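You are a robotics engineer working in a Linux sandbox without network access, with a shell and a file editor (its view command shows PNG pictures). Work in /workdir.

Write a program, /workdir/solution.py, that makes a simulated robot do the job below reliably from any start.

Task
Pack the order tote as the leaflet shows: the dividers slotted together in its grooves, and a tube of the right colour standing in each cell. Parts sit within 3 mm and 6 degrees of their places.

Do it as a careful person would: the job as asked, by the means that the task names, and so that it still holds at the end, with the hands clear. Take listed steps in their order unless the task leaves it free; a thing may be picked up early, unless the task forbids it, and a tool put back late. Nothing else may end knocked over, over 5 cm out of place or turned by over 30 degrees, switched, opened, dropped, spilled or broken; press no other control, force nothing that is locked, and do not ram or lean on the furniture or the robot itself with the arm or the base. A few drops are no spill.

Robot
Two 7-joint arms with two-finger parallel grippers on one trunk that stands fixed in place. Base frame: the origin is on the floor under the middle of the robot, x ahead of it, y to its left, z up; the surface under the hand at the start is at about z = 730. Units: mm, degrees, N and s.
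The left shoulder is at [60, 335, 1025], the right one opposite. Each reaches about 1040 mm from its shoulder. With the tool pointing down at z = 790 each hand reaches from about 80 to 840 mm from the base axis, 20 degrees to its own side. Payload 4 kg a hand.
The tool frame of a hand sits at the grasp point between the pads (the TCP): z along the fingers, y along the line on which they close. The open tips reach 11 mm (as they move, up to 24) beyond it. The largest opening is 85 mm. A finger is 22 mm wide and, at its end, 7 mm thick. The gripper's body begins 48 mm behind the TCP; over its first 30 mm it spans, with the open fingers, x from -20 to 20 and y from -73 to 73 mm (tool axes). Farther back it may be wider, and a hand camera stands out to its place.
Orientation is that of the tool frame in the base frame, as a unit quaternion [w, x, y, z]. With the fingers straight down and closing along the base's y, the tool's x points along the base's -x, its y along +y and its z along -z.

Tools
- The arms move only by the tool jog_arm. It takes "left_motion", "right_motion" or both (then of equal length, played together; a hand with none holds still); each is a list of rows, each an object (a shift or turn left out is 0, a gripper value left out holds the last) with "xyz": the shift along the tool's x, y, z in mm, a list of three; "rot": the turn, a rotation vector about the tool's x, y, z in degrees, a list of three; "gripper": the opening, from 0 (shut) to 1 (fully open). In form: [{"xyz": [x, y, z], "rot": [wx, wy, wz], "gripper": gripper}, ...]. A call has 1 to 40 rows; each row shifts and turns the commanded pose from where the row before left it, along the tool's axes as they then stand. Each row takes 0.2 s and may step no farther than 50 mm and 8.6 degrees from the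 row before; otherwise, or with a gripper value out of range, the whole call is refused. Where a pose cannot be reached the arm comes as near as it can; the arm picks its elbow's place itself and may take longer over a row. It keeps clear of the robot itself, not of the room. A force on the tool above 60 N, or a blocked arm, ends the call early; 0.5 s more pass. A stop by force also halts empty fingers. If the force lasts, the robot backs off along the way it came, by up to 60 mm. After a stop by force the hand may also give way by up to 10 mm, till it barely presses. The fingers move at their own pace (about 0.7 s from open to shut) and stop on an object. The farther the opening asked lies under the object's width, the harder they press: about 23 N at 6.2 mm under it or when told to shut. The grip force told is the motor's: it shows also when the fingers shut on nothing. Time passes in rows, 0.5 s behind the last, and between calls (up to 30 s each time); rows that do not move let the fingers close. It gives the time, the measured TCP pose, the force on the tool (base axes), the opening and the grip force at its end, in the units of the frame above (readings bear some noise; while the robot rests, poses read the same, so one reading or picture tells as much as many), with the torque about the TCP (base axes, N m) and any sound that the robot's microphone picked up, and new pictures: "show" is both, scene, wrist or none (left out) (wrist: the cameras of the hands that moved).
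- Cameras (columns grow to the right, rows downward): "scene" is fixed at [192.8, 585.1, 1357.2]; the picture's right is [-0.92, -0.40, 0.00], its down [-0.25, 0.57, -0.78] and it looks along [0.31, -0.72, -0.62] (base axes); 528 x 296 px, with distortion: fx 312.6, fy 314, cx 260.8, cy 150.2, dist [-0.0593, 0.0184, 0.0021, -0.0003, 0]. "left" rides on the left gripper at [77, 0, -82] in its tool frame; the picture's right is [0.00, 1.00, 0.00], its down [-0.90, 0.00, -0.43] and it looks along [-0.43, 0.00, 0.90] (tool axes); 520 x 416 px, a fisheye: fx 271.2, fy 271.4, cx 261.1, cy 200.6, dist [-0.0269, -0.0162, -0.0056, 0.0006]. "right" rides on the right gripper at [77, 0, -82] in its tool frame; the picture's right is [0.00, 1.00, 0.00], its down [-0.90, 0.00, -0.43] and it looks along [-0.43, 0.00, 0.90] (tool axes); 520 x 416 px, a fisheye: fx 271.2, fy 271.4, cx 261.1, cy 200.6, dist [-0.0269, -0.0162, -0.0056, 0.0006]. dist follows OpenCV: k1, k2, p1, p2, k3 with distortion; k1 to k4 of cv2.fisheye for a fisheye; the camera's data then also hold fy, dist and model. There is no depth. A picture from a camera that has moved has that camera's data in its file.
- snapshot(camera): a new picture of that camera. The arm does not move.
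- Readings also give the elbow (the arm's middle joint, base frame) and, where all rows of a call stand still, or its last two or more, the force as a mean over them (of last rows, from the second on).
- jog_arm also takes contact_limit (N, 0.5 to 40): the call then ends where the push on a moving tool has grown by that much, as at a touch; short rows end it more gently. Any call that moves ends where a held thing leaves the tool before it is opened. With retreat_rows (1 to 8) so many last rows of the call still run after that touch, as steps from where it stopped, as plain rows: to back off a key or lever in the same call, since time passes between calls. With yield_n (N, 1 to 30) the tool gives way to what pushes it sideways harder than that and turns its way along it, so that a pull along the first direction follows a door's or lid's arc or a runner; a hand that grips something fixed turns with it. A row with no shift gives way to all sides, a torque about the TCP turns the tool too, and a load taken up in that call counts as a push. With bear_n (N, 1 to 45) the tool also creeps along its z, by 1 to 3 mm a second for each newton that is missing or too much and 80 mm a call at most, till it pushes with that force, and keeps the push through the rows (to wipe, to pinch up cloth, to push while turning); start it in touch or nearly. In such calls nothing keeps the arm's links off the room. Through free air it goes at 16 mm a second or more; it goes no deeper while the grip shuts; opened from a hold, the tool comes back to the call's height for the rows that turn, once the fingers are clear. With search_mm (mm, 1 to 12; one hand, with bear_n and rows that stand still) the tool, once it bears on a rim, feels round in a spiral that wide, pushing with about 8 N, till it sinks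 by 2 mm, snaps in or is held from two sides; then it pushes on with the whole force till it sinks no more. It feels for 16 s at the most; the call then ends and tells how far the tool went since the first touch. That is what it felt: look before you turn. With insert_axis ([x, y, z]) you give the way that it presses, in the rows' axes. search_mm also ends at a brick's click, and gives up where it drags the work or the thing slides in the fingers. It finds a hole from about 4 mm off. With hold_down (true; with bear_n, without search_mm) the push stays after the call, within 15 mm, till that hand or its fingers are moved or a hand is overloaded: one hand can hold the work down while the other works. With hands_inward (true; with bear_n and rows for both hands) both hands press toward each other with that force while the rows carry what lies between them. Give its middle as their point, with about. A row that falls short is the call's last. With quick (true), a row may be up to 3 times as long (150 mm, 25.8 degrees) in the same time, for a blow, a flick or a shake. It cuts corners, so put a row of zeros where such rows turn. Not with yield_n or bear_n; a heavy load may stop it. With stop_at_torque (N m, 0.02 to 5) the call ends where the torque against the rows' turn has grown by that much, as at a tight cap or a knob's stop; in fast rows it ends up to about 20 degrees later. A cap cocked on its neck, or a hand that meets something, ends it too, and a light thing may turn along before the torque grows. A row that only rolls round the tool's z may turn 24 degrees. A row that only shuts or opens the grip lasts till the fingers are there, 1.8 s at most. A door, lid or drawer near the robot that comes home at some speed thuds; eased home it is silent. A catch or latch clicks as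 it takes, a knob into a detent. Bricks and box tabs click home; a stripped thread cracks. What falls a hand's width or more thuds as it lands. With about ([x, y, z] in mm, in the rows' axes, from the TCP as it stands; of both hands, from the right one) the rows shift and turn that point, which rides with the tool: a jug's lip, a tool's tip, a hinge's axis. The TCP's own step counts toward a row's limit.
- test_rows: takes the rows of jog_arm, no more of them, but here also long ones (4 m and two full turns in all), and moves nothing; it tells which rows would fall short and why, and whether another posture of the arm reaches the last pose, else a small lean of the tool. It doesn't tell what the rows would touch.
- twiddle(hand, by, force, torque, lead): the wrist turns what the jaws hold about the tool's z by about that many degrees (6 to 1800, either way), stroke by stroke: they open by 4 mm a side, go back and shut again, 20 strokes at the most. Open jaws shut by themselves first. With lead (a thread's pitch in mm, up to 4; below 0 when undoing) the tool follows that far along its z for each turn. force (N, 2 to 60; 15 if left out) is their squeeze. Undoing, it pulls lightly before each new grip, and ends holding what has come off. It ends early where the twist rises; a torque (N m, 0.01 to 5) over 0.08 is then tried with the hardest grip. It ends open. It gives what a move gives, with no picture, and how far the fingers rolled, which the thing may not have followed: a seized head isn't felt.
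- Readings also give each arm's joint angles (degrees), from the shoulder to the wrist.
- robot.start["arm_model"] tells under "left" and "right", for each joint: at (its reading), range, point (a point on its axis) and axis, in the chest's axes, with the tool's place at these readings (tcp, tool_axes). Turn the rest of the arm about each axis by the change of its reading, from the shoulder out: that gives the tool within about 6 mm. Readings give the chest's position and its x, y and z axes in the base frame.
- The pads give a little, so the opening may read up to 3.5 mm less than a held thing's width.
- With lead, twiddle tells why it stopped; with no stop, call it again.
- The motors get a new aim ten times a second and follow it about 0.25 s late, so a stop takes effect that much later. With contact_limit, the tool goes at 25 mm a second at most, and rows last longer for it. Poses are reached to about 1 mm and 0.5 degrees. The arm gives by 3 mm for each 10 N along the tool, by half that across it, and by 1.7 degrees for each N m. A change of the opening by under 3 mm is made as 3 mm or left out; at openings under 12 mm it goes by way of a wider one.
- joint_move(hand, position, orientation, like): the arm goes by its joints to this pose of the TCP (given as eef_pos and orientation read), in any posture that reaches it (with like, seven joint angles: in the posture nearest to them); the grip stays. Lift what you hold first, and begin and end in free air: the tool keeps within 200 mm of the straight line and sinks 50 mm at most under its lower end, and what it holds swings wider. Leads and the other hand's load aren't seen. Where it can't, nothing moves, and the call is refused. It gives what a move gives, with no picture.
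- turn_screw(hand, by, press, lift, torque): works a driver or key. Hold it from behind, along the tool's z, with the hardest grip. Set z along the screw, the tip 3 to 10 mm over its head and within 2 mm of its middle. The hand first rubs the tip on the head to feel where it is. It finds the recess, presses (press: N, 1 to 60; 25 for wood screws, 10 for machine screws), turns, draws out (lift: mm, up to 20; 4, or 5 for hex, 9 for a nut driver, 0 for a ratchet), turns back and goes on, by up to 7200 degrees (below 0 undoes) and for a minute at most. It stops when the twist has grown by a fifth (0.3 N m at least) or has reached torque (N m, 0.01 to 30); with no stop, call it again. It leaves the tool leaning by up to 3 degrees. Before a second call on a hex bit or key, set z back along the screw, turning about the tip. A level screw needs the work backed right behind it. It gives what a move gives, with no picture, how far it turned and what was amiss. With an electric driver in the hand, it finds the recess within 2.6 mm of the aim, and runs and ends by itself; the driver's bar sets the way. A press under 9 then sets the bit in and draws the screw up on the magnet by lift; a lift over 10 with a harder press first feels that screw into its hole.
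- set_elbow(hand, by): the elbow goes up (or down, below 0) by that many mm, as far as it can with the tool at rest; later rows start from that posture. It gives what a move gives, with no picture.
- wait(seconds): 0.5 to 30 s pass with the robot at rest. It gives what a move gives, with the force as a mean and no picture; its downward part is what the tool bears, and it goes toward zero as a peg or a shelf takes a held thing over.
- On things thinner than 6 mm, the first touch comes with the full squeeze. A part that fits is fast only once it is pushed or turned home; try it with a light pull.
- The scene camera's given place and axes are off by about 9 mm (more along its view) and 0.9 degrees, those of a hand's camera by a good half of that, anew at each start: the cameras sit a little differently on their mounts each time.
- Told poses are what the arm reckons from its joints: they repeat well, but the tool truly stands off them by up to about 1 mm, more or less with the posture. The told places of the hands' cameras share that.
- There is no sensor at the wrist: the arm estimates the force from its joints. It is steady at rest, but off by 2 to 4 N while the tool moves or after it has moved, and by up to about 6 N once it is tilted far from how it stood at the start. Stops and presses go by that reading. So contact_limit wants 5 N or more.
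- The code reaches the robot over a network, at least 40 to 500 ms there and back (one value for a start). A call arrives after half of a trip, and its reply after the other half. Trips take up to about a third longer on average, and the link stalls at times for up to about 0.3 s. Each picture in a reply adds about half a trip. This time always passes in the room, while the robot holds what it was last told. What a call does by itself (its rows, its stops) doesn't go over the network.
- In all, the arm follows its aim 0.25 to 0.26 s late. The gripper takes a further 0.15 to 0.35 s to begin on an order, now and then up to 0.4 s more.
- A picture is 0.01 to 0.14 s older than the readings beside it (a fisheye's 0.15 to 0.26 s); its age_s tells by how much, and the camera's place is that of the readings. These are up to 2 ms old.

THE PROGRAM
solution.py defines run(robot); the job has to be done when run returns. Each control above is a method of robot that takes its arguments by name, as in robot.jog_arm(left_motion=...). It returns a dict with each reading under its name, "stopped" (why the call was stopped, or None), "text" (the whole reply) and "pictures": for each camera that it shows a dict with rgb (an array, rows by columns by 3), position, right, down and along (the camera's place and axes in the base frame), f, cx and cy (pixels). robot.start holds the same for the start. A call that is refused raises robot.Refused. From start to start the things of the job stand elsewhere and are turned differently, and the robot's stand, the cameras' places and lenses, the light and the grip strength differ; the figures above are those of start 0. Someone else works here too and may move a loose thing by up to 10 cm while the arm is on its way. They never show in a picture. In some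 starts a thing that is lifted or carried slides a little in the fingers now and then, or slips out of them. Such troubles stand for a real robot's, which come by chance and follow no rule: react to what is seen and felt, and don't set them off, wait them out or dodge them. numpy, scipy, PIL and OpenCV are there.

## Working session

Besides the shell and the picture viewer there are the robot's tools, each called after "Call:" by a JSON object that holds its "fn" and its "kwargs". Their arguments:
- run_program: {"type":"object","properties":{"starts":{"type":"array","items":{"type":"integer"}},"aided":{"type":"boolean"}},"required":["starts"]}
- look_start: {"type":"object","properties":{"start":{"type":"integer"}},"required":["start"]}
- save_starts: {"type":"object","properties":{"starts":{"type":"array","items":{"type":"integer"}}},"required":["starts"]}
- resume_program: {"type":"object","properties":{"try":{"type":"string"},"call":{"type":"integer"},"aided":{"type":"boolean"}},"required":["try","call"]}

Start 0 reads:
t: 0.0
left_eef_pos: [443.9, 119.2, 1064.4]
left_orientation: [0.0, -0.001, 1.0, -0.001]
left_ft_force: [0.0, 0.0, 0.0]
left_torque: [0.0, 0.0, 0.0]
left_opening: 85.2
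left_gripper_force: 0.1
left_joint angles: [1.6, 22.3, -40.3, 80.8, 14.2, 82.0, 138.1]
left_elbow: [216.1, 332.9, 1416.1]
right_eef_pos: [428.5, -166.7, 1061.0]
right_orientation: [0.0, 0.0, 1.0, 0.0]
right_ft_force: [0.0, 0.0, 0.0]
right_torque: [0.0, 0.0, 0.0]
right_opening: 85.2
right_gripper_force: 0.0
right_joint angles: [-8.7, 18.1, -44.3, 87.5, 12.7, 79.6, 143.5]
right_elbow: [183.9, -355.9, 1426.1]
chest position: [0.1, 0.1, 1024.8]
chest axes: [[1.0, 0.0, 0.0], [0.0, 1.0, 0.0], [0.0, 0.0, 1.0]]
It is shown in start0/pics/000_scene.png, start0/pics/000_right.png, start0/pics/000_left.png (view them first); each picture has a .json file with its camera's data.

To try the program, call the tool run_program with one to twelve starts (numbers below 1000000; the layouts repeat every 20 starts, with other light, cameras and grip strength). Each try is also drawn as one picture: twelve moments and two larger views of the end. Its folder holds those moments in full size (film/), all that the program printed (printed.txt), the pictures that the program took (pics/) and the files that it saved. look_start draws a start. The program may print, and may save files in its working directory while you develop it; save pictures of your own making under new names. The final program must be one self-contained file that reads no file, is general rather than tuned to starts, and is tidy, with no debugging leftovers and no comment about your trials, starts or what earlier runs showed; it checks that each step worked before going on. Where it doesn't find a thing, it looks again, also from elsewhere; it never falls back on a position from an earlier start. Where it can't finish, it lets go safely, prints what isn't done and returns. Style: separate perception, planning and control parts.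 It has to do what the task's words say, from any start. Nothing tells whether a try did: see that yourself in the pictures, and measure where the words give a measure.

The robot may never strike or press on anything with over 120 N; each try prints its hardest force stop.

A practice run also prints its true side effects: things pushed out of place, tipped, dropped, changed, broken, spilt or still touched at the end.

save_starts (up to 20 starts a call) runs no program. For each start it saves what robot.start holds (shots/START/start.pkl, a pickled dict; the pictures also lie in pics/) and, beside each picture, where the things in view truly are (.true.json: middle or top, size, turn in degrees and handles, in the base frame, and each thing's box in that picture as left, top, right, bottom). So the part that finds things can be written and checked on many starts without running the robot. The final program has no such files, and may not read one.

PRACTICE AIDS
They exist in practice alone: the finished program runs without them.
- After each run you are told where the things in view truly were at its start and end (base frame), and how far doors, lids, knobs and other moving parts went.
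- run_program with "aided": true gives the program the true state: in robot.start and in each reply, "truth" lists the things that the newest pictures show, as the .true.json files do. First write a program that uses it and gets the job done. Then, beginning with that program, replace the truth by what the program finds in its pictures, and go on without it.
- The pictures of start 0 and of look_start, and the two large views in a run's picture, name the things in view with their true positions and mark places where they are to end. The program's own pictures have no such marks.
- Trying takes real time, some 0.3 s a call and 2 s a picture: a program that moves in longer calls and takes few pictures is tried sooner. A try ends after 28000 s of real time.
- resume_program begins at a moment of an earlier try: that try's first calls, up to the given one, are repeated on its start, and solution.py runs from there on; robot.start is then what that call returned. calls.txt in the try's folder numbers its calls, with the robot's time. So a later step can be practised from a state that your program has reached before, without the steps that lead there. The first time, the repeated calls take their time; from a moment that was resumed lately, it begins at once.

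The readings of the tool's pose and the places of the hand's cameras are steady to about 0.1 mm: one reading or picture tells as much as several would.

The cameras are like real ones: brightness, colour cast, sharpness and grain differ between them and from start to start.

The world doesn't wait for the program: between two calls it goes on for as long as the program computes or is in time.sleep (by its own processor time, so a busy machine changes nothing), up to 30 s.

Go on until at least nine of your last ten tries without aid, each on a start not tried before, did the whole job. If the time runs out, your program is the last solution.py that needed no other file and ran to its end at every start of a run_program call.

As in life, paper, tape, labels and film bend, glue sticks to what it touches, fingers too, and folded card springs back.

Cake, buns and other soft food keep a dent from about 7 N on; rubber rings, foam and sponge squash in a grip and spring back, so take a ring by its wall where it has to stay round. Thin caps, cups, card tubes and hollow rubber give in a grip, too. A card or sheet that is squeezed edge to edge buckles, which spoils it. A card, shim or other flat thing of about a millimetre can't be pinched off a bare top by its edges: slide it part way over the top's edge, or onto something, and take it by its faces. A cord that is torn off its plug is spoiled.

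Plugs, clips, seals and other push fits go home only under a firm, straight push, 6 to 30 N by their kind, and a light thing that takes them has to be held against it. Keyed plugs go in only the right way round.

```bash
cd /workdir; ls -laR . | head -50; cat start0/pics/*.json; nproc; free -g; python3 -c "import cv2, scipy, numpy; print(cv2.__version__, scipy.__version__, numpy.__version__)"
```

```text
.:
total 16
drwxr-xr-x  4 agent agent 4096 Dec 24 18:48 .
drwxr-xr-x 22 root  root  4096 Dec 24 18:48 ..
drwxr-xr-x  2 agent agent 4096 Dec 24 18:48 pics
drwxr-xr-x  3 agent agent 4096 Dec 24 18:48 start0

./pics:
total 8
drwxr-xr-x 2 agent agent 4096 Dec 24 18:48 .
drwxr-xr-x 4 agent agent 4096 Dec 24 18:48 ..

./start0:
total 12
drwxr-xr-x 3 agent agent 4096 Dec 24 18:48 .
drwxr-xr-x 4 agent agent 4096 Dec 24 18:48 ..
drwxr-xr-x 2 agent agent 4096 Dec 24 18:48 pics

./start0/pics:
total 864
drwxr-xr-x 2 agent agent   4096 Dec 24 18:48 .
drwxr-xr-x 3 agent agent   4096 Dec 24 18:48 ..
-rw-r--r-- 1 agent agent    272 Jan  1  1970 000_left.json
-rw-r--r-- 1 agent agent 285989 Jan  1  1970 000_left.png
-rw-r--r-- 1 agent agent    274 Jan  1  1970 000_right.json
-rw-r--r-- 1 agent agent 360520 Jan  1  1970 000_right.png
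-rw-r--r-- 1 agent agent    275 Jan  1  1970 000_scene.json
-rw-r--r-- 1 agent agent 211636 Jan  1  1970 000_scene.png
{"position": [366.9, 119.7, 1145.2], "right": [-0.0019, 1.0, -0.0032], "down": [0.9025, 0.0031, 0.4307], "along": [0.4307, -0.002, -0.9025], "f": 271.2, "cx": 261.1, "cy": 200.6, "fy": 271.4, "dist": [-0.0269, -0.0162, -0.0056, 0.0006], "model": "fisheye", "age_s": 0.168}{"position": [351.2, -167.4, 1143.2], "right": [-0.0004, 1.0, -0.0003], "down": [0.9025, 0.0005, 0.4308], "along": [0.4308, -0.0001, -0.9025], "f": 271.2, "cx": 261.1, "cy": 200.6, "fy": 271.4, "dist": [-0.0269, -0.0162, -0.0056, 0.0006], "model": "fisheye", "age_s": 0.256}{"position": [192.8, 585.1, 1357.2], "right": [-0.9171, -0.3987, 0.0], "down": [-0.249, 0.5728, -0.7809], "along": [0.3113, -0.7162, -0.6246], "f": 312.6, "cx": 260.8, "cy": 150.2, "fy": 314.0, "dist": [-0.0593, 0.0184, 0.0021, -0.0003, 0], "model": "radial", "age_s": 0.016}2
               total        used        free      shared  buff/cache   available
Mem:               3           0           3           0           0           3
Swap:              0           0           0
4.12.0 1.16.1 2.3.5
```

View /workdir/start0/pics/000_scene.png

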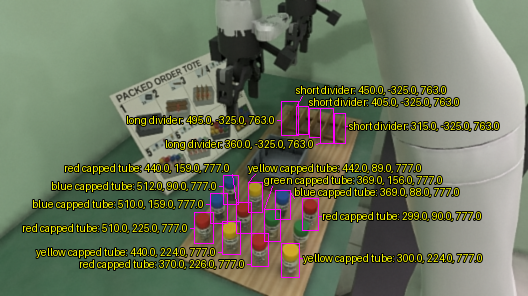

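View /workdir/start0/pics/000_right.png

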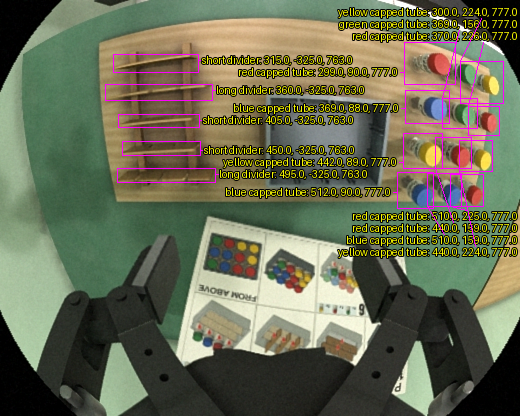

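View /workdir/start0/pics/000_left.png

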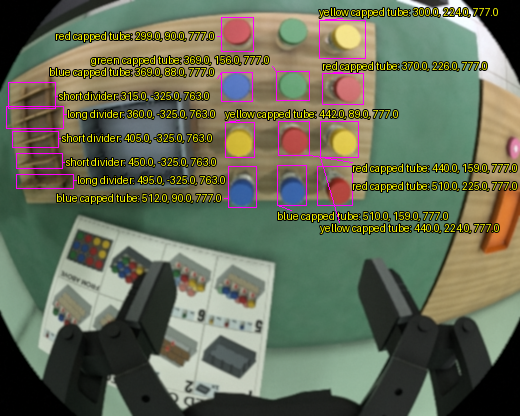

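Call:
{"fn": "save_starts", "kwargs": {"starts": [0,1,2,3,4,5,6,7,8,9,10,11,12,13,14,15,16,17,18,19]}}

```text
shots/0: start.pkl, pics/000_scene.true.json, pics/000_right.true.json, pics/000_left.true.json
shots/1: start.pkl, pics/000_scene.true.json, pics/000_right.true.json, pics/000_left.true.json
shots/2: start.pkl, pics/000_scene.true.json, pics/000_right.true.json, pics/000_left.true.json
shots/3: start.pkl, pics/000_scene.true.json, pics/000_right.true.json, pics/000_left.true.json
shots/4: start.pkl, pics/000_scene.true.json, pics/000_right.true.json, pics/000_left.true.json
shots/5: start.pkl, pics/000_scene.true.json, pics/000_right.true.json, pics/000_left.true.json
shots/6: start.pkl, pics/000_scene.true.json, pics/000_right.true.json, pics/000_left.true.json
shots/7: start.pkl, pics/000_scene.true.json, pics/000_right.true.json, pics/000_left.true.json
shots/8: start.pkl, pics/000_scene.true.json, pics/000_right.true.json, pics/000_left.true.json
shots/9: start.pkl, pics/000_scene.true.json, pics/000_right.true.json, pics/000_left.true.json
shots/10: start.pkl, pics/000_scene.true.json, pics/000_right.true.json, pics/000_left.true.json
shots/11: start.pkl, pics/000_scene.true.json, pics/000_right.true.json, pics/000_left.true.json
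shots/12: start.pkl, pics/000_scene.true.json, pics/000_right.true.json, pics/000_left.true.json
shots/13: start.pkl, pics/000_scene.true.json, pics/000_right.true.json, pics/000_left.true.json
shots/14: start.pkl, pics/000_scene.true.json, pics/000_right.true.json, pics/000_left.true.json
shots/15: start.pkl, pics/000_scene.true.json, pics/000_right.true.json, pics/000_left.true.json
shots/16: start.pkl, pics/000_scene.true.json, pics/000_right.true.json, pics/000_left.true.json
shots/17: start.pkl, pics/000_scene.true.json, pics/000_right.true.json, pics/000_left.true.json
shots/18: start.pkl, pics/000_scene.true.json, pics/000_right.true.json, pics/000_left.true.json
shots/19: start.pkl, pics/000_scene.true.json, pics/000_right.true.json, pics/000_left.true.json
```

Call:
{"fn": "look_start", "kwargs": {"start": 1}}

```text
t: 0.0
left_eef_pos: [459.1, 290.8, 1040.8]
left_orientation: [0.0, -0.001, 1.0, 0.0]
left_ft_force: [0.0, 0.0, 0.0]
left_torque: [0.0, 0.0, 0.0]
left_opening: 85.3
left_gripper_force: 0.1
left_joint angles: [133.1, -46.3, 80.1, 93.5, 45.6, 94.7, 127.5]
left_elbow: [272.1, 542.1, 1320.1]
right_eef_pos: [445.5, -113.2, 1059.0]
right_orientation: [0.0, 0.0, 1.0, 0.0]
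right_ft_force: [0.0, 0.0, 0.0]
right_torque: [0.0, 0.0, 0.0]
right_opening: 85.3
right_gripper_force: 0.0
right_joint angles: [6.3, 21.8, -34.0, 80.9, 12.2, 80.9, 139.7]
right_elbow: [213.0, -319.0, 1417.0]
chest position: [0.1, -0.1, 1024.9]
chest axes: [[1.0, 0.0004, 0.0], [-0.0004, 1.0, 0.0], [0.0, 0.0, 1.0]]
pictures: runs/002_start1/pics/000_scene.png, runs/002_start1/pics/000_right.png, runs/002_start1/pics/000_left.png
```

```bash
cd /workdir; ls -R shots/0 runs; cat shots/0/pics/000_right.true.json; echo; python3 -c "
import pickle
s=pickle.load(open('shots/0/start.pkl','rb'))
for k,v in s.items():
    if k=='pictures':
        for c,p in v.items(): print(c,{a:(b if a!='rgb' else b.shape) for a,b in p.items()})
    else: print(k,v)
"
```

```text
runs:
002_start1

runs/002_start1:
pics

runs/002_start1/pics:
000_left.json
000_left.png
000_right.json
000_right.png
000_scene.json
000_scene.png

shots/0:
pics
start.pkl

shots/0/pics:
000_left.json
000_left.png
000_left.true.json
000_right.json
000_right.png
000_right.true.json
000_scene.json
000_scene.png
000_scene.true.json
{"time_s": 0.0, "things": [{"name": "long divider", "centre": [360.0, -325.0, 763.0], "size": [162.0, 3.0, 48.0], "yaw": -90.0, "tilt": 0, "foot_top_z": [739.0, 787.0], "box": [105, 84, 212, 100]}, {"name": "long divider", "centre": [495.0, -325.0, 763.0], "size": [162.0, 3.0, 48.0], "yaw": -90.0, "tilt": 0, "foot_top_z": [739.0, 787.0], "box": [117, 168, 215, 182]}, {"name": "short divider", "centre": [315.0, -325.0, 763.0], "size": [120.0, 3.0, 48.0], "yaw": -90.0, "tilt": 0, "foot_top_z": [739.0, 787.0], "box": [113, 54, 198, 72]}, {"name": "short divider", "centre": [405.0, -325.0, 763.0], "size": [120.0, 3.0, 48.0], "yaw": -90.0, "tilt": 0, "foot_top_z": [739.0, 787.0], "box": [118, 114,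 199, 127]}, {"name": "short divider", "centre": [450.0, -325.0, 763.0], "size": [120.0, 3.0, 48.0], "yaw": -90.0, "tilt": 0, "foot_top_z": [739.0, 787.0], "box": [122, 141, 200, 155]}, {"name": "red capped tube", "centre": [510.0, 225.0, 777.0], "size": [34.0, 34.0, 76.0], "yaw": -42.0, "tilt": 0, "foot_top_z": [739.0, 815.0], "box": [450, 174, 483, 206]}, {"name": "red capped tube", "centre": [370.0, 226.0, 777.0], "size": [34.0, 34.0, 76.0], "yaw": -55.0, "tilt": 0, "foot_top_z": [739.0, 815.0], "box": [468, 106, 499, 135]}, {"name": "blue capped tube", "centre": [369.0, 88.0, 777.0], "size": [34.0, 34.0, 76.0], "yaw": -34.0, "tilt": 0, "foot_top_z": [739.0, 815.0], "box": [405, 90, 449, 123]}, {"name": "green capped tube", "centre": [369.0, 156.0, 777.0], "size": [34.0, 34.0, 76.0], "yaw": -77.0, "tilt": 0, "foot_top_z": [739.0, 815.0], "box": [442, 98, 477, 128]}, {"name": "yellow capped tube", "centre": [442.0, 89.0, 777.0], "size": [34.0, 34.0, 76.0], "yaw": -70.0, "tilt": 0, "foot_top_z": [739.0, 815.0], "box": [403, 133, 442, 168]}, {"name": "red capped tube", "centre": [440.0, 159.0, 777.0], "size": [34.0, 34.0, 76.0], "yaw": -91.0, "tilt": 0, "foot_top_z": [739.0, 815.0], "box": [435, 137, 471, 168]}, {"name": "blue capped tube", "centre": [512.0, 90.0, 777.0], "size": [34.0, 34.0, 76.0], "yaw": -108.0, "tilt": 0, "foot_top_z": [739.0, 815.0], "box": [397, 172, 433, 208]}, {"name": "blue capped tube", "centre": [510.0, 159.0, 777.0], "size": [34.0, 34.0, 76.0], "yaw": -73.0, "tilt": 0, "foot_top_z": [739.0, 815.0], "box": [427, 173, 461, 206]}, {"name": "yellow capped tube", "centre": [300.0, 224.0, 777.0], "size": [34.0, 34.0, 76.0], "yaw": -118.0, "tilt": 0, "foot_top_z": [739.0, 815.0], "box": [460, 61, 503, 103]}, {"name": "yellow capped tube", "centre": [440.0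, 224.0, 777.0], "size": [34.0, 34.0, 76.0], "yaw": -69.0, "tilt": 0, "foot_top_z": [739.0, 815.0], "box": [459, 140, 492, 171]}, {"name": "red capped tube", "centre": [299.0, 90.0, 777.0], "size": [34.0, 34.0, 76.0], "yaw": -67.0, "tilt": 0, "foot_top_z": [739.0, 815.0], "box": [404, 42, 455, 84]}]}
stopped None
text t: 0.0
left_eef_pos: [443.9, 119.2, 1064.4]
left_orientation: [0.0, -0.001, 1.0, -0.001]
left_ft_force: [0.0, 0.0, 0.0]
left_torque: [0.0, 0.0, 0.0]
left_opening: 85.2
left_gripper_force: 0.1
left_joint angles: [1.6, 22.3, -40.3, 80.8, 14.2, 82.0, 138.1]
left_elbow: [216.1, 332.9, 1416.1]
right_eef_pos: [428.5, -166.7, 1061.0]
right_orientation: [0.0, 0.0, 1.0, 0.0]
right_ft_force: [0.0, 0.0, 0.0]
right_torque: [0.0, 0.0, 0.0]
right_opening: 85.2
right_gripper_force: 0.0
right_joint angles: [-8.7, 18.1, -44.3, 87.5, 12.7, 79.6, 143.5]
right_elbow: [183.9, -355.9, 1426.1]
chest position: [0.1, 0.1, 1024.8]
chest axes: [[1.0, 0.0, 0.0], [0.0, 1.0, 0.0], [0.0, 0.0, 1.0]]
t 0.0
left_eef_pos [443.9, 119.2, 1064.4]
left_orientation [0.0, -0.001, 1.0, -0.001]
left_ft_force [0.0, 0.0, 0.0]
left_torque [0.0, 0.0, 0.0]
left_opening 85.2
left_gripper_force 0.1
left_joint angles [1.6, 22.3, -40.3, 80.8, 14.2, 82.0, 138.1]
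left_elbow [216.1, 332.9, 1416.1]
right_eef_pos [428.5, -166.7, 1061.0]
right_orientation [0.0, 0.0, 1.0, 0.0]
right_ft_force [0.0, 0.0, 0.0]
right_torque [0.0, 0.0, 0.0]
right_opening 85.2
right_gripper_force 0.0
right_joint angles [-8.7, 18.1, -44.3, 87.5, 12.7, 79.6, 143.5]
right_elbow [183.9, -355.9, 1426.1]
chest position [0.1, 0.1, 1024.8]
chest axes [[1.0, 0.0, 0.0], [0.0, 1.0, 0.0], [0.0, 0.0, 1.0]]
scene {'position': array([ 192.8,  585.1, 1357.2]), 'right': array([-0.9171, -0.3987,  0.    ]), 'down': array([-0.249 ,  0.5728, -0.7809]), 'along': array([ 0.3113, -0.7162, -0.6246]), 'f': 312.6, 'cx': 260.8, 'cy': 150.2, 'fy': 314.0, 'dist': array([-0.0593,  0.0184,  0.0021, -0.0003,  0.    ]), 'model': 'radial', 'age_s': 0.016, 'rgb': (296, 528, 3)}
right {'position': array([ 351.2, -167.4, 1143.2]), 'right': array([-4.e-04,  1.e+00, -3.e-04]), 'down': array([9.025e-01, 5.000e-04, 4.308e-01]), 'along': array([ 4.308e-01, -1.000e-04, -9.025e-01]), 'f': 271.2, 'cx': 261.1, 'cy': 200.6, 'fy': 271.4, 'dist': array([-0.0269, -0.0162, -0.0056,  0.0006]), 'model': 'fisheye', 'age_s': 0.256, 'rgb': (416, 520, 3)}
left {'position': array([ 366.9,  119.7, 1145.2]), 'right': array([-0.0019,  1.    , -0.0032]), 'down': array([0.9025, 0.0031, 0.4307]), 'along': array([ 0.4307, -0.002 , -0.9025]), 'f': 271.2, 'cx': 261.1, 'cy': 200.6, 'fy': 271.4, 'dist': array([-0.0269, -0.0162, -0.0056,  0.0006]), 'model': 'fisheye', 'age_s': 0.168, 'rgb': (416, 520, 3)}
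arm_model {'left': {'at': [1.6, 22.29, -40.35, 80.81, 14.25, 81.99, 138.14], 'range': [[-175.0, 175.0], [-126.0, 126.0], [-175.0, 175.0], [2.0, 145.0], [-175.0, 175.0], [-117.0, 117.0], [-175.0, 175.0]], 'point': [[60.0, 330.0, -128.4], [60.2, 335.4, 0.0], [140.1, 339.5, 194.7], [215.9, 332.5, 390.9], [365.9, 190.2, 363.7], [444.0, 120.2, 349.2], [443.9, 119.6, 181.7]], 'axis': [[0.0, 0.0, -1.0], [0.028, 0.9996, 0.0], [0.3792, -0.0106, 0.9252], [0.6201, 0.7451, -0.2456], [0.7385, -0.6601, -0.1377], [0.6662, 0.7458, -0.0019], [0.0, -0.0025, -1.0]], 'slides': [False, False, False, False, False, False, False], 'tcp': [443.9, 119.2, 39.7], 'tool_axes': [[-1.0, -0.0015, 0.0], [-0.0015, 1.0, -0.0025], [0.0, -0.0025, -1.0]]}, 'right': {'at': [-8.65, 18.09, -44.27, 87.52, 12.72, 79.57, 143.48], 'range': [[-175.0, 175.0], [-126.0, 126.0], [-175.0, 175.0], [2.0, 145.0], [-175.0, 175.0], [-117.0, 117.0], [-175.0, 175.0]], 'point': [[60.0, -330.0, -128.4], [59.2, -335.3, 0.0], [122.8, -351.4, 200.0], [183.9, -356.1, 401.3], [345.2, -229.0, 365.0], [428.8, -166.9, 345.8], [428.7, -166.7, 178.3]], 'axis': [[0.0, 0.0, 1.0], [0.1504, 0.9886, 0.0], [-0.307, 0.0467, -0.9505], [-0.5483, 0.8077, 0.2168], [-0.7904, -0.5852, 0.1811], [-0.595, 0.8038, 0.0003], [0.0002, -0.0002, 1.0]], 'slides': [False, False, False, False, False, False, False], 'tcp': [428.6, -166.7, 36.3], 'tool_axes': [[-1.0, 0.0002, 0.0002], [0.0002, 1.0, 0.0002], [-0.0002, 0.0002, -1.0]]}}
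```

View /workdir/runs/002_start1/pics/000_scene.png

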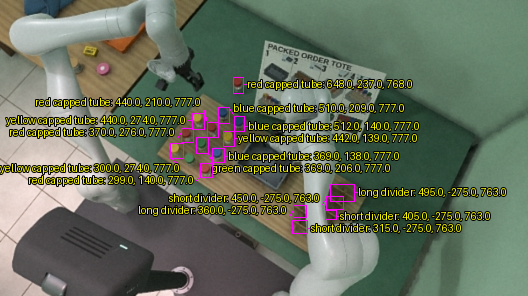

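```bash
cd /workdir; mkdir -p dev viz; cat > dev/truth.py <<'E'
import json,pickle
def truth(s):
    th={}
    for c in ('scene','right','left'):
        for t in json.load(open(f'/workdir/shots/{s}/pics/000_{c}.true.json'))['things']:
            th[(t['name'],tuple(t['centre']))]=t
    return list(th.values())
def start(s): return pickle.load(open(f'/workdir/shots/{s}/start.pkl','rb'))
if __name__=='__main__':
  for s in range(20):
    st=start(s)
    print('---',s,st['left_eef_pos'],st['right_eef_pos'],st['pictures']['scene']['position'], st['chest position'], st['pictures']['left']['f'],st['pictures']['right']['f'])
    out={}
    for t in sorted(truth(s),key=lambda t:(t['name'],t['centre'])):
        out.setdefault((t['name'],tuple(t['size'])),[]).append(tuple(int(v) for v in t['centre'])+((int(t['yaw']),) if 'div' in t['name'] else ()))
    for k,v in out.items(): print('  ',k[0][:9],k[1],*v)
E
python3 dev/truth.py | sed 's/, /,/g' | head -90
python3 - <<'E'
import cv2,numpy as np
for name,cam,sc in (('scene','scene',0.75),('right','right',0.75),('left','left',0.75)):
    ims=[cv2.resize(cv2.imread(f'/workdir/shots/{s}/pics/000_{cam}.png'),None,fx=sc,fy=sc,interpolation=cv2.INTER_AREA) for s in range(20)]
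    h=max(i.shape[0] for i in ims);w=max(i.shape[1] for i in ims)
    ims=[cv2.copyMakeBorder(i,0,h-i.shape[0],0,w-i.shape[1],0) for i in ims]
    for s,i in enumerate(ims): cv2.putText(i,str(s),(5,20),0,0.7,(255,255,0),2)
    cv2.imwrite(f'/workdir/viz/all_{name}.png',np.vstack([np.hstack(ims[r*5:r*5+5]) for r in range(4)]))
E
```

```text
--- 0 [443.9,119.2,1064.4] [428.5,-166.7,1061.0] [ 192.8  585.1 1357.2] [0.1,0.1,1024.8] 271.2 271.2
   blue capp (34.0,34.0,76.0) (369,88,777) (510,159,777) (512,90,777)
   green cap (34.0,34.0,76.0) (369,156,777)
   long divi (162.0,3.0,48.0) (360,-325,763,-90) (495,-325,763,-90)
   red cappe (34.0,34.0,76.0) (299,90,777) (370,226,777) (440,159,777) (510,225,777)
   short div (120.0,3.0,48.0) (315,-325,763,-90) (405,-325,763,-90) (450,-325,763,-90)
   yellow ca (34.0,34.0,76.0) (300,224,777) (440,224,777) (442,89,777)
--- 1 [459.1,290.8,1040.8] [445.5,-113.2,1059.0] [ 100.1 -218.6 2096.6] [0.1,-0.1,1024.9] 271.2 271.2
   blue capp (34.0,34.0,76.0) (369,138,777) (510,209,777) (512,140,777)
   green cap (34.0,34.0,76.0) (369,206,777)
   long divi (162.0,3.0,48.0) (360,-275,763,-90) (495,-275,763,-90)
   red cappe (34.0,34.0,76.0) (299,140,777) (370,276,777) (440,210,777) (648,237,768)
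   short div (120.0,3.0,48.0) (315,-275,763,-90) (405,-275,763,-90) (450,-275,763,-90)
   yellow ca (34.0,34.0,76.0) (300,274,777) (440,274,777) (442,139,777)
--- 2 [461.9,286.4,1049.4] [447.3,-107.3,1064.7] [  53.1  492.7 1507.1] [-0.1,0.0,1024.9] 271.2 271.2
   blue capp (34.0,34.0,76.0) (419,188,777) (560,259,777) (562,190,777)
   green cap (34.0,34.0,76.0) (419,256,777)
   long divi (162.0,3.0,48.0) (410,-225,763,-90) (545,-225,763,-90)
   red cappe (34.0,34.0,76.0) (349,190,777) (420,326,777) (490,260,777) (646,288,768)
   short div (120.0,3.0,48.0) (365,-225,763,-90) (455,-225,763,-90) (500,-225,763,-90)
   yellow ca (34.0,34.0,76.0) (350,324,777) (490,324,777) (492,189,777)
--- 3 [468.9,275.0,1028.1] [445.9,-113.6,1064.3] [  21.1  440.1 1522.9] [-0.0,-0.1,1024.7] 271.2 271.2
   blue capp (34.0,34.0,76.0) (369,138,777) (510,209,777) (512,140,777)
   green cap (34.0,34.0,76.0) (369,206,777)
   long divi (162.0,3.0,48.0) (360,-275,763,-90) (495,-275,763,-90)
   red cappe (34.0,34.0,76.0) (299,140,777) (370,276,777) (440,209,777) (612,264,768)
   short div (120.0,3.0,48.0) (315,-275,763,-90) (405,-275,763,-90) (450,-275,763,-90)
   yellow ca (34.0,34.0,76.0) (300,274,777) (440,274,777) (442,139,777)
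--- 4 [492.2,230.0,994.7] [437.3,-143.8,1070.6] [ 185.6  657.6 1330.1] [-0.2,0.0,1024.9] 271.2 271.2
   blue capp (34.0,34.0,76.0) (369,138,777) (510,209,777) (512,140,777)
   green cap (34.0,34.0,76.0) (369,206,777)
   long divi (162.0,3.0,48.0) (360,-275,763,-90) (495,-275,763,-90)
   red cappe (34.0,34.0,76.0) (299,140,777) (370,276,777) (440,210,777) (510,275,777)
   short div (120.0,3.0,48.0) (315,-275,763,-90) (405,-275,763,-90) (450,-275,763,-90)
   yellow ca (34.0,34.0,76.0) (300,274,777) (436,120,777) (440,274,777)
--- 5 [482.0,250.3,1059.9] [497.3,-220.0,1010.7] [  36.8  425.7 1531.8] [-0.0,-0.1,1024.8] 271.2 271.2
   blue capp (34.0,34.0,76.0) (369,138,777) (510,209,777) (512,140,777)
   green cap (34.0,34.0,76.0) (369,206,777)
   long divi (162.0,3.0,48.0) (360,-275,763,-90) (495,-275,763,-90)
   red cappe (34.0,34.0,76.0) (299,140,777) (370,276,777) (440,210,777) (537,272,777)
   short div (120.0,3.0,48.0) (315,-275,763,-90) (405,-275,763,-90) (450,-275,763,-90)
   yellow ca (34.0,34.0,76.0) (300,274,777) (442,139,777) (451,278,777)
--- 6 [404.7,217.6,1087.1] [494.9,-225.7,1048.7] [-553.6 1380.  2135.4] [-0.0,-0.0,1024.9] 271.2 271.2
   blue capp (34.0,34.0,76.0) (369,138,777) (510,209,777) (525,136,777)
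   green cap (34.0,34.0,76.0) (369,206,777)
   long divi (162.0,3.0,48.0) (360,-275,763,-90) (495,-275,763,-90)
   red cappe (34.0,34.0,76.0) (299,140,777) (370,276,777) (440,210,777) (534,266,777)
   short div (120.0,3.0,48.0) (315,-275,763,-90) (405,-275,763,-90) (450,-275,763,-90)
   yellow ca (34.0,34.0,76.0) (300,274,777) (432,111,777) (440,274,777)
--- 7 [517.6,165.8,1040.6] [495.1,-225.6,999.6] [ 335.7  676.3 1355.5] [0.1,0.0,1024.6] 271.2 271.2
   blue capp (34.0,34.0,76.0) (369,88,777) (510,159,777) (512,90,777)
   green cap (34.0,34.0,76.0) (369,156,777)
   long divi (162.0,3.0,48.0) (360,-325,763,-90) (495,-325,763,-90)
   red cappe (34.0,34.0,76.0) (299,90,777) (370,226,777) (440,160,777) (510,225,777)
   short div (120.0,3.0,48.0) (315,-325,763,-90) (405,-325,763,-90) (450,-325,763,-90)
   yellow ca (34.0,34.0,76.0) (300,224,777) (440,224,777) (442,89,777)
--- 8 [467.0,278.4,1090.2] [523.7,-143.7,999.0] [  29.   349.8 1510.9] [-0.0,0.0,1024.8] 271.2 271.2
   blue capp (34.0,34.0,76.0) (469,138,777) (610,209,777) (612,140,777)
   green cap (34.0,34.0,76.0) (469,206,777)
   long divi (162.0,3.0,48.0) (460,-275,763,-90) (595,-275,763,-90)
   red cappe (34.0,34.0,76.0) (399,140,777) (470,276,777) (540,210,777) (610,275,777)
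   short div (120.0,3.0,48.0) (415,-275,763,-90) (505,-275,763,-90) (550,-275,763,-90)
   yellow ca (34.0,34.0,76.0) (400,274,777) (540,274,777) (542,139,777)
--- 9 [415.6,196.5,1087.7] [513.0,-179.2,1032.3] [ -16.1 -496.3 1507.5] [-0.2,-0.0,1024.7] 271.2 271.2
   blue capp (34.0,34.0,76.0) (369,138,777) (510,209,777) (512,140,777)
   green cap (34.0,34.0,76.0) (369,206,777)
   long divi (162.0,3.0,48.0) (360,-275,763,-90) (495,-275,763,-90)
   red cappe (34.0,34.0,76.0) (299,140,777) (370,276,777) (440,209,777) (595,267,747)
   short div (120.0,3.0,48.0) (315,-275,763,-90) (405,-275,763,-90) (450,-275,763,-90)
   yellow ca (34.0,34.0,76.0) (300,274,777) (440,274,777) (442,139,777)
--- 10 [416.5,195.5,1080.8] [430.1,-162.4,1073.8] [ 176.7  -81.  1712.9] [0.0,0.0,1024.8] 271.2 271.2
   blue capp (34.0,34.0,76.0) (419,88,777) (560,159,777) (562,90,777)
   green cap (34.0,34.0,76.0) (419,156,777)
   long divi (162.0,3.0,48.0) (410,-325,763,-90) (545,-325,763,-90)
   red cappe (34.0,34.0,76.0) (349,90,777) (420,226,777) (490,159,777) (560,225,777)
   short div (120.0,3.0,48.0) (365,-325,763,-90) (455,-325,763,-90) (500,-325,763,-90)
   yellow ca (34.0,34.0,76.0) (350,224,777) (490,224,777) (492,89,777)
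--- 11 [481.1,402.5,1015.0] [374.9,-36.0,1044.4] [ 270.4  -99.3 1719.6] [0.1,0.1,1024.8] 271.2 271.2
   blue capp (34.0,34.0,76.0) (469,238,777) (610,309,777) (612,240,777)
   green cap (34.0,34.0,76.0) (469,306,777)
   long divi (162.0,3.0,48.0) (460,-175,763,-90) (595,-175,763,-90)
   red cappe (34.0,34.0,76.0) (399,240,777) (470,376,777) (540,309,777) (610,375,777)
   short div (120.0,3.0,48.0) (415,-175,763,-90) (505,-175,763,-90) (550,-175,763,-90)
   yellow ca (34.0,34.0,76.0) (400,374,777) (540,374,777) (542,239,777)
--- 12 [513.8,310.5,990.3] [505.5,-199.8,996.7] [  74.6  372.8 1598.4] [-0.0,-0.1,1024.7] 271.2 271.2
   blue capp (34.0,34.0,76.0) (369,138,777) (510,209,777) (512,140,777)
   green cap (34.0,34.0,76.0) (369,206,777)
   long divi (162.0,3.0,48.0) (360,-275,763,-90) (495,-275,763,-90)
   red cappe (34.0,34.0,76.0) (299,140,777) (370,276,777) (440,209,777) (527,271,777)
   short div (120.0,3.0,48.0) (315,-275,763,-90) (405,-275,763,-90) (450,-275,763,-90)
```

View /workdir/viz/all_right.png

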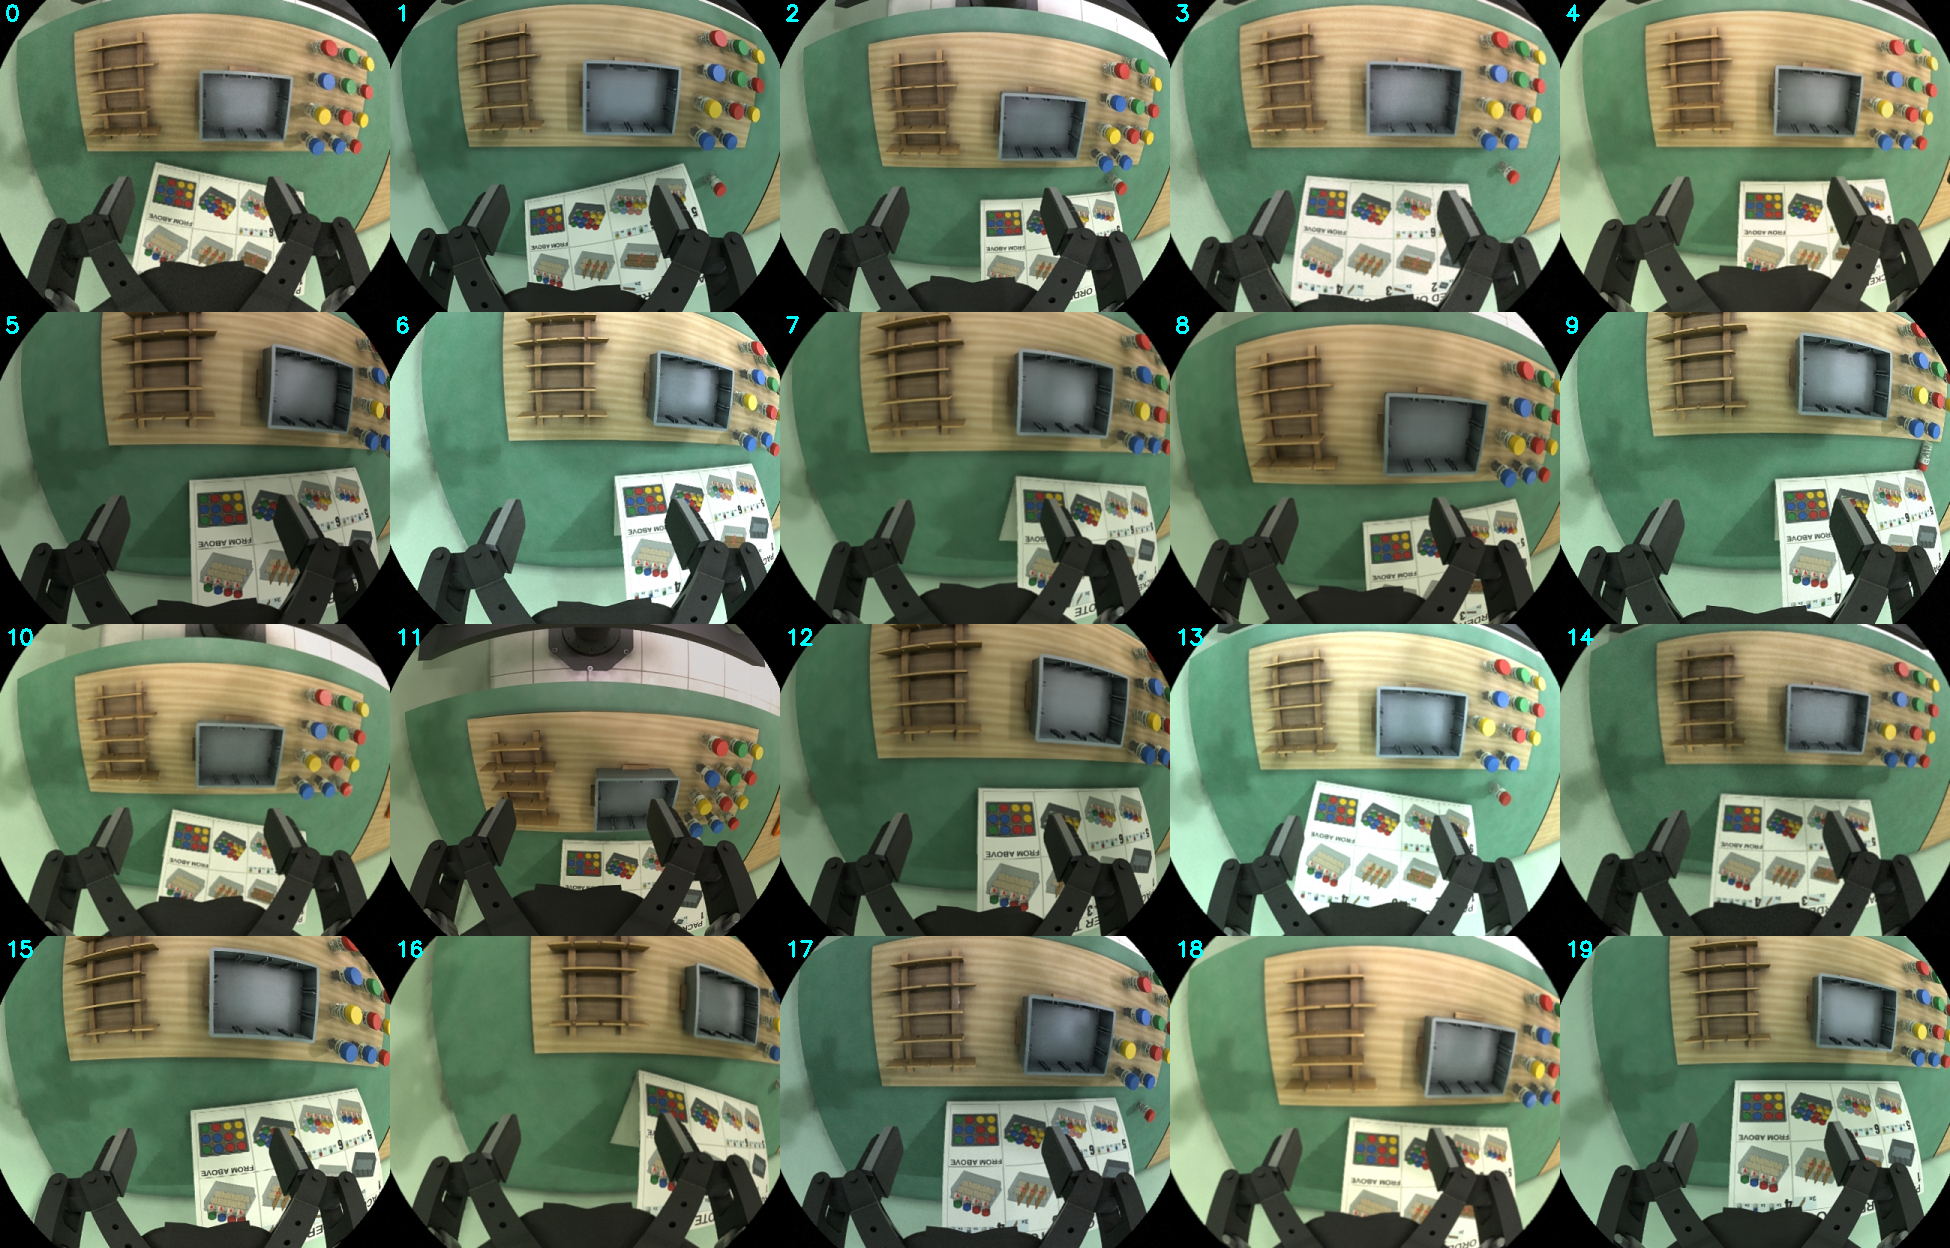

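View /workdir/viz/all_scene.png

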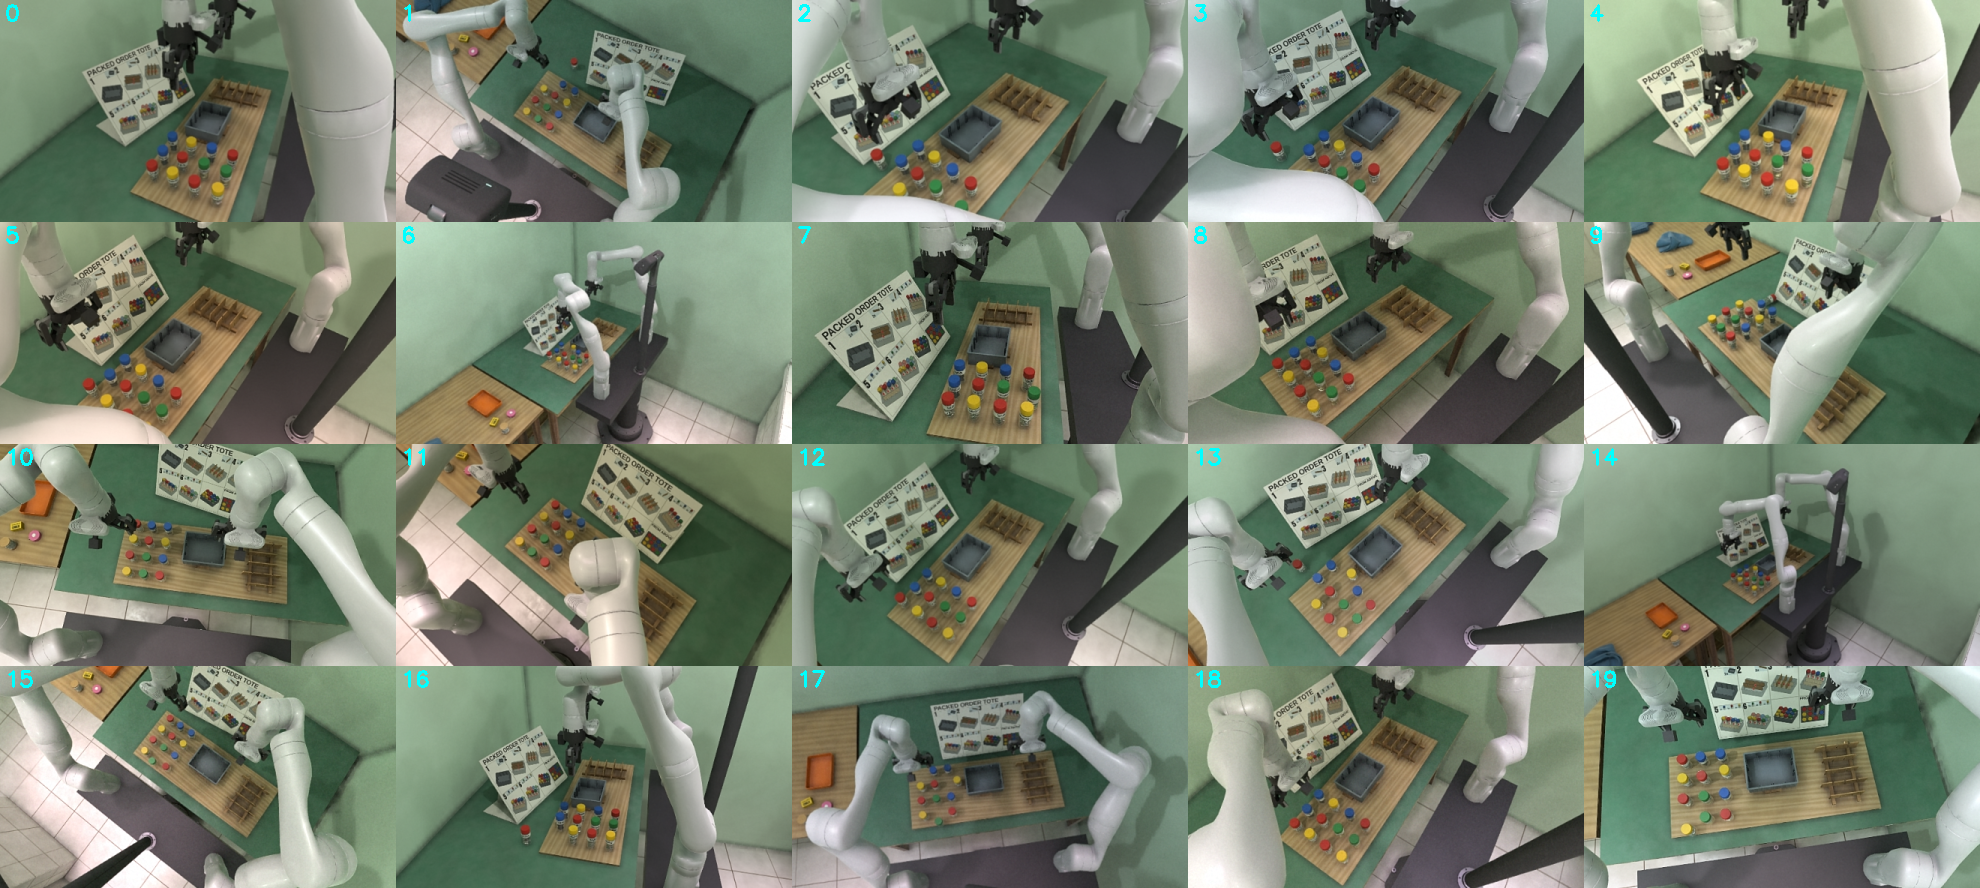

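```bash
cd /workdir; python3 dev/truth.py | sed 's/, /,/g' | tail -n +91 | grep -v 'short div'; python3 - <<'E'
import sys; sys.path.insert(0,'dev')
from truth import *
for s in range(20):
    for t in truth(s):
        if t['tilt']!=0 or t['size'] not in ([34,34,76],[162,3,48],[120,3,48]): print(s,t)
print([ (s,len(truth(s))) for s in range(20)])
E
```

```text
   yellow ca (34.0,34.0,76.0) (300,274,777) (440,274,777) (442,139,777)
--- 13 [530.5,334.3,1013.0] [452.1,-82.8,1066.7] [ 170.9  251.  1687.4] [0.0,-0.1,1024.8] 271.2 271.2
   blue capp (34.0,34.0,76.0) (369,188,777) (510,259,777) (512,190,777)
   green cap (34.0,34.0,76.0) (369,256,777)
   long divi (162.0,3.0,48.0) (360,-225,763,-90) (495,-225,763,-90)
   red cappe (34.0,34.0,76.0) (299,190,777) (370,326,777) (440,260,777) (613,279,768)
   yellow ca (34.0,34.0,76.0) (300,324,777) (432,158,777) (440,324,777)
--- 14 [499.1,379.5,1020.5] [454.5,-70.6,1086.3] [-732.6 1383.3 2073.8] [0.2,-0.2,1024.6] 271.2 271.2
   blue capp (34.0,34.0,76.0) (369,238,777) (510,309,777) (512,240,777)
   green cap (34.0,34.0,76.0) (369,306,777)
   long divi (162.0,3.0,48.0) (360,-175,763,-90) (495,-175,763,-90)
   red cappe (34.0,34.0,76.0) (299,240,777) (370,376,777) (440,310,777) (510,375,777)
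   yellow ca (34.0,34.0,76.0) (300,374,777) (440,374,777) (446,214,777)
--- 15 [498.1,215.9,1043.7] [528.3,-126.2,1001.6] [ 246.6 -107.8 1750.3] [0.2,0.1,1024.8] 271.2 271.2
   blue capp (34.0,34.0,76.0) (369,138,777) (510,209,777) (512,140,777)
   green cap (34.0,34.0,76.0) (369,206,777)
   long divi (162.0,3.0,48.0) (360,-275,763,-90) (495,-275,763,-90)
   red cappe (34.0,34.0,76.0) (299,140,777) (370,276,777) (440,210,777) (510,275,777)
   yellow ca (34.0,34.0,76.0) (300,274,777) (440,274,777) (442,139,777)
--- 16 [446.4,109.5,1039.8] [525.6,-395.0,1016.6] [ 237.9  926.4 1499. ] [-0.0,-0.0,1024.9] 271.2 271.2
   blue capp (34.0,34.0,76.0) (369,38,777) (510,109,777) (512,40,777)
   green cap (34.0,34.0,76.0) (369,106,777)
   long divi (162.0,3.0,48.0) (360,-375,763,-90) (495,-375,763,-90)
   red cappe (34.0,34.0,76.0) (299,40,777) (370,176,777) (440,110,777) (619,201,768)
   yellow ca (34.0,34.0,76.0) (300,174,777) (440,174,777) (442,39,777)
--- 17 [489.3,236.7,1044.6] [505.6,-198.5,1028.1] [  46.1   17.  2079.7] [-0.1,0.1,1024.8] 271.2 271.2
   blue capp (34.0,34.0,76.0) (419,138,777) (560,209,777) (562,140,777)
   green cap (34.0,34.0,76.0) (419,206,777)
   long divi (162.0,3.0,48.0) (410,-275,763,-90) (545,-275,763,-90)
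   red cappe (34.0,34.0,76.0) (349,140,777) (420,276,777) (490,210,777) (667,287,768)
   yellow ca (34.0,34.0,76.0) (350,274,777) (490,274,777) (494,101,777)
--- 18 [530.3,119.9,991.0] [482.8,-313.0,994.5] [ 142.1  253.9 1604.8] [-0.1,-0.1,1024.7] 271.2 271.2
   blue capp (34.0,34.0,76.0) (419,38,777) (560,109,777) (562,40,777)
   green cap (34.0,34.0,76.0) (419,106,777)
   long divi (162.0,3.0,48.0) (410,-375,763,-90) (545,-375,763,-90)
   red cappe (34.0,34.0,76.0) (349,40,777) (420,176,777) (490,110,777) (560,175,777)
   yellow ca (34.0,34.0,76.0) (350,174,777) (490,174,777) (492,39,777)
--- 19 [508.0,194.7,1043.2] [499.6,-215.0,1047.8] [ 119.7   -6.  1726. ] [-0.1,0.1,1025.0] 271.2 271.2
   blue capp (34.0,34.0,76.0) (369,138,777) (510,209,777) (512,140,777)
   green cap (34.0,34.0,76.0) (369,206,777)
   long divi (162.0,3.0,48.0) (360,-275,763,-90) (495,-275,763,-90)
   red cappe (34.0,34.0,76.0) (299,140,777) (370,276,777) (440,210,777) (510,275,777)
   yellow ca (34.0,34.0,76.0) (268,269,777) (440,274,777) (450,131,777)
9 {'name': 'red capped tube', 'centre': [595.0, 267.0, 747.0], 'size': [34.0, 34.0, 76.0], 'yaw': -91.0, 'tilt': 90, 'foot_top_z': [728.0, 766.0], 'box': [288, 206, 310, 251]}
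[(0, 16), (1, 16), (2, 16), (3, 16), (4, 16), (5, 16), (6, 16), (7, 16), (8, 16), (9, 16), (10, 16), (11, 16), (12, 16), (13, 16), (14, 16), (15, 16), (16, 16), (17, 16), (18, 16), (19, 16)]
```

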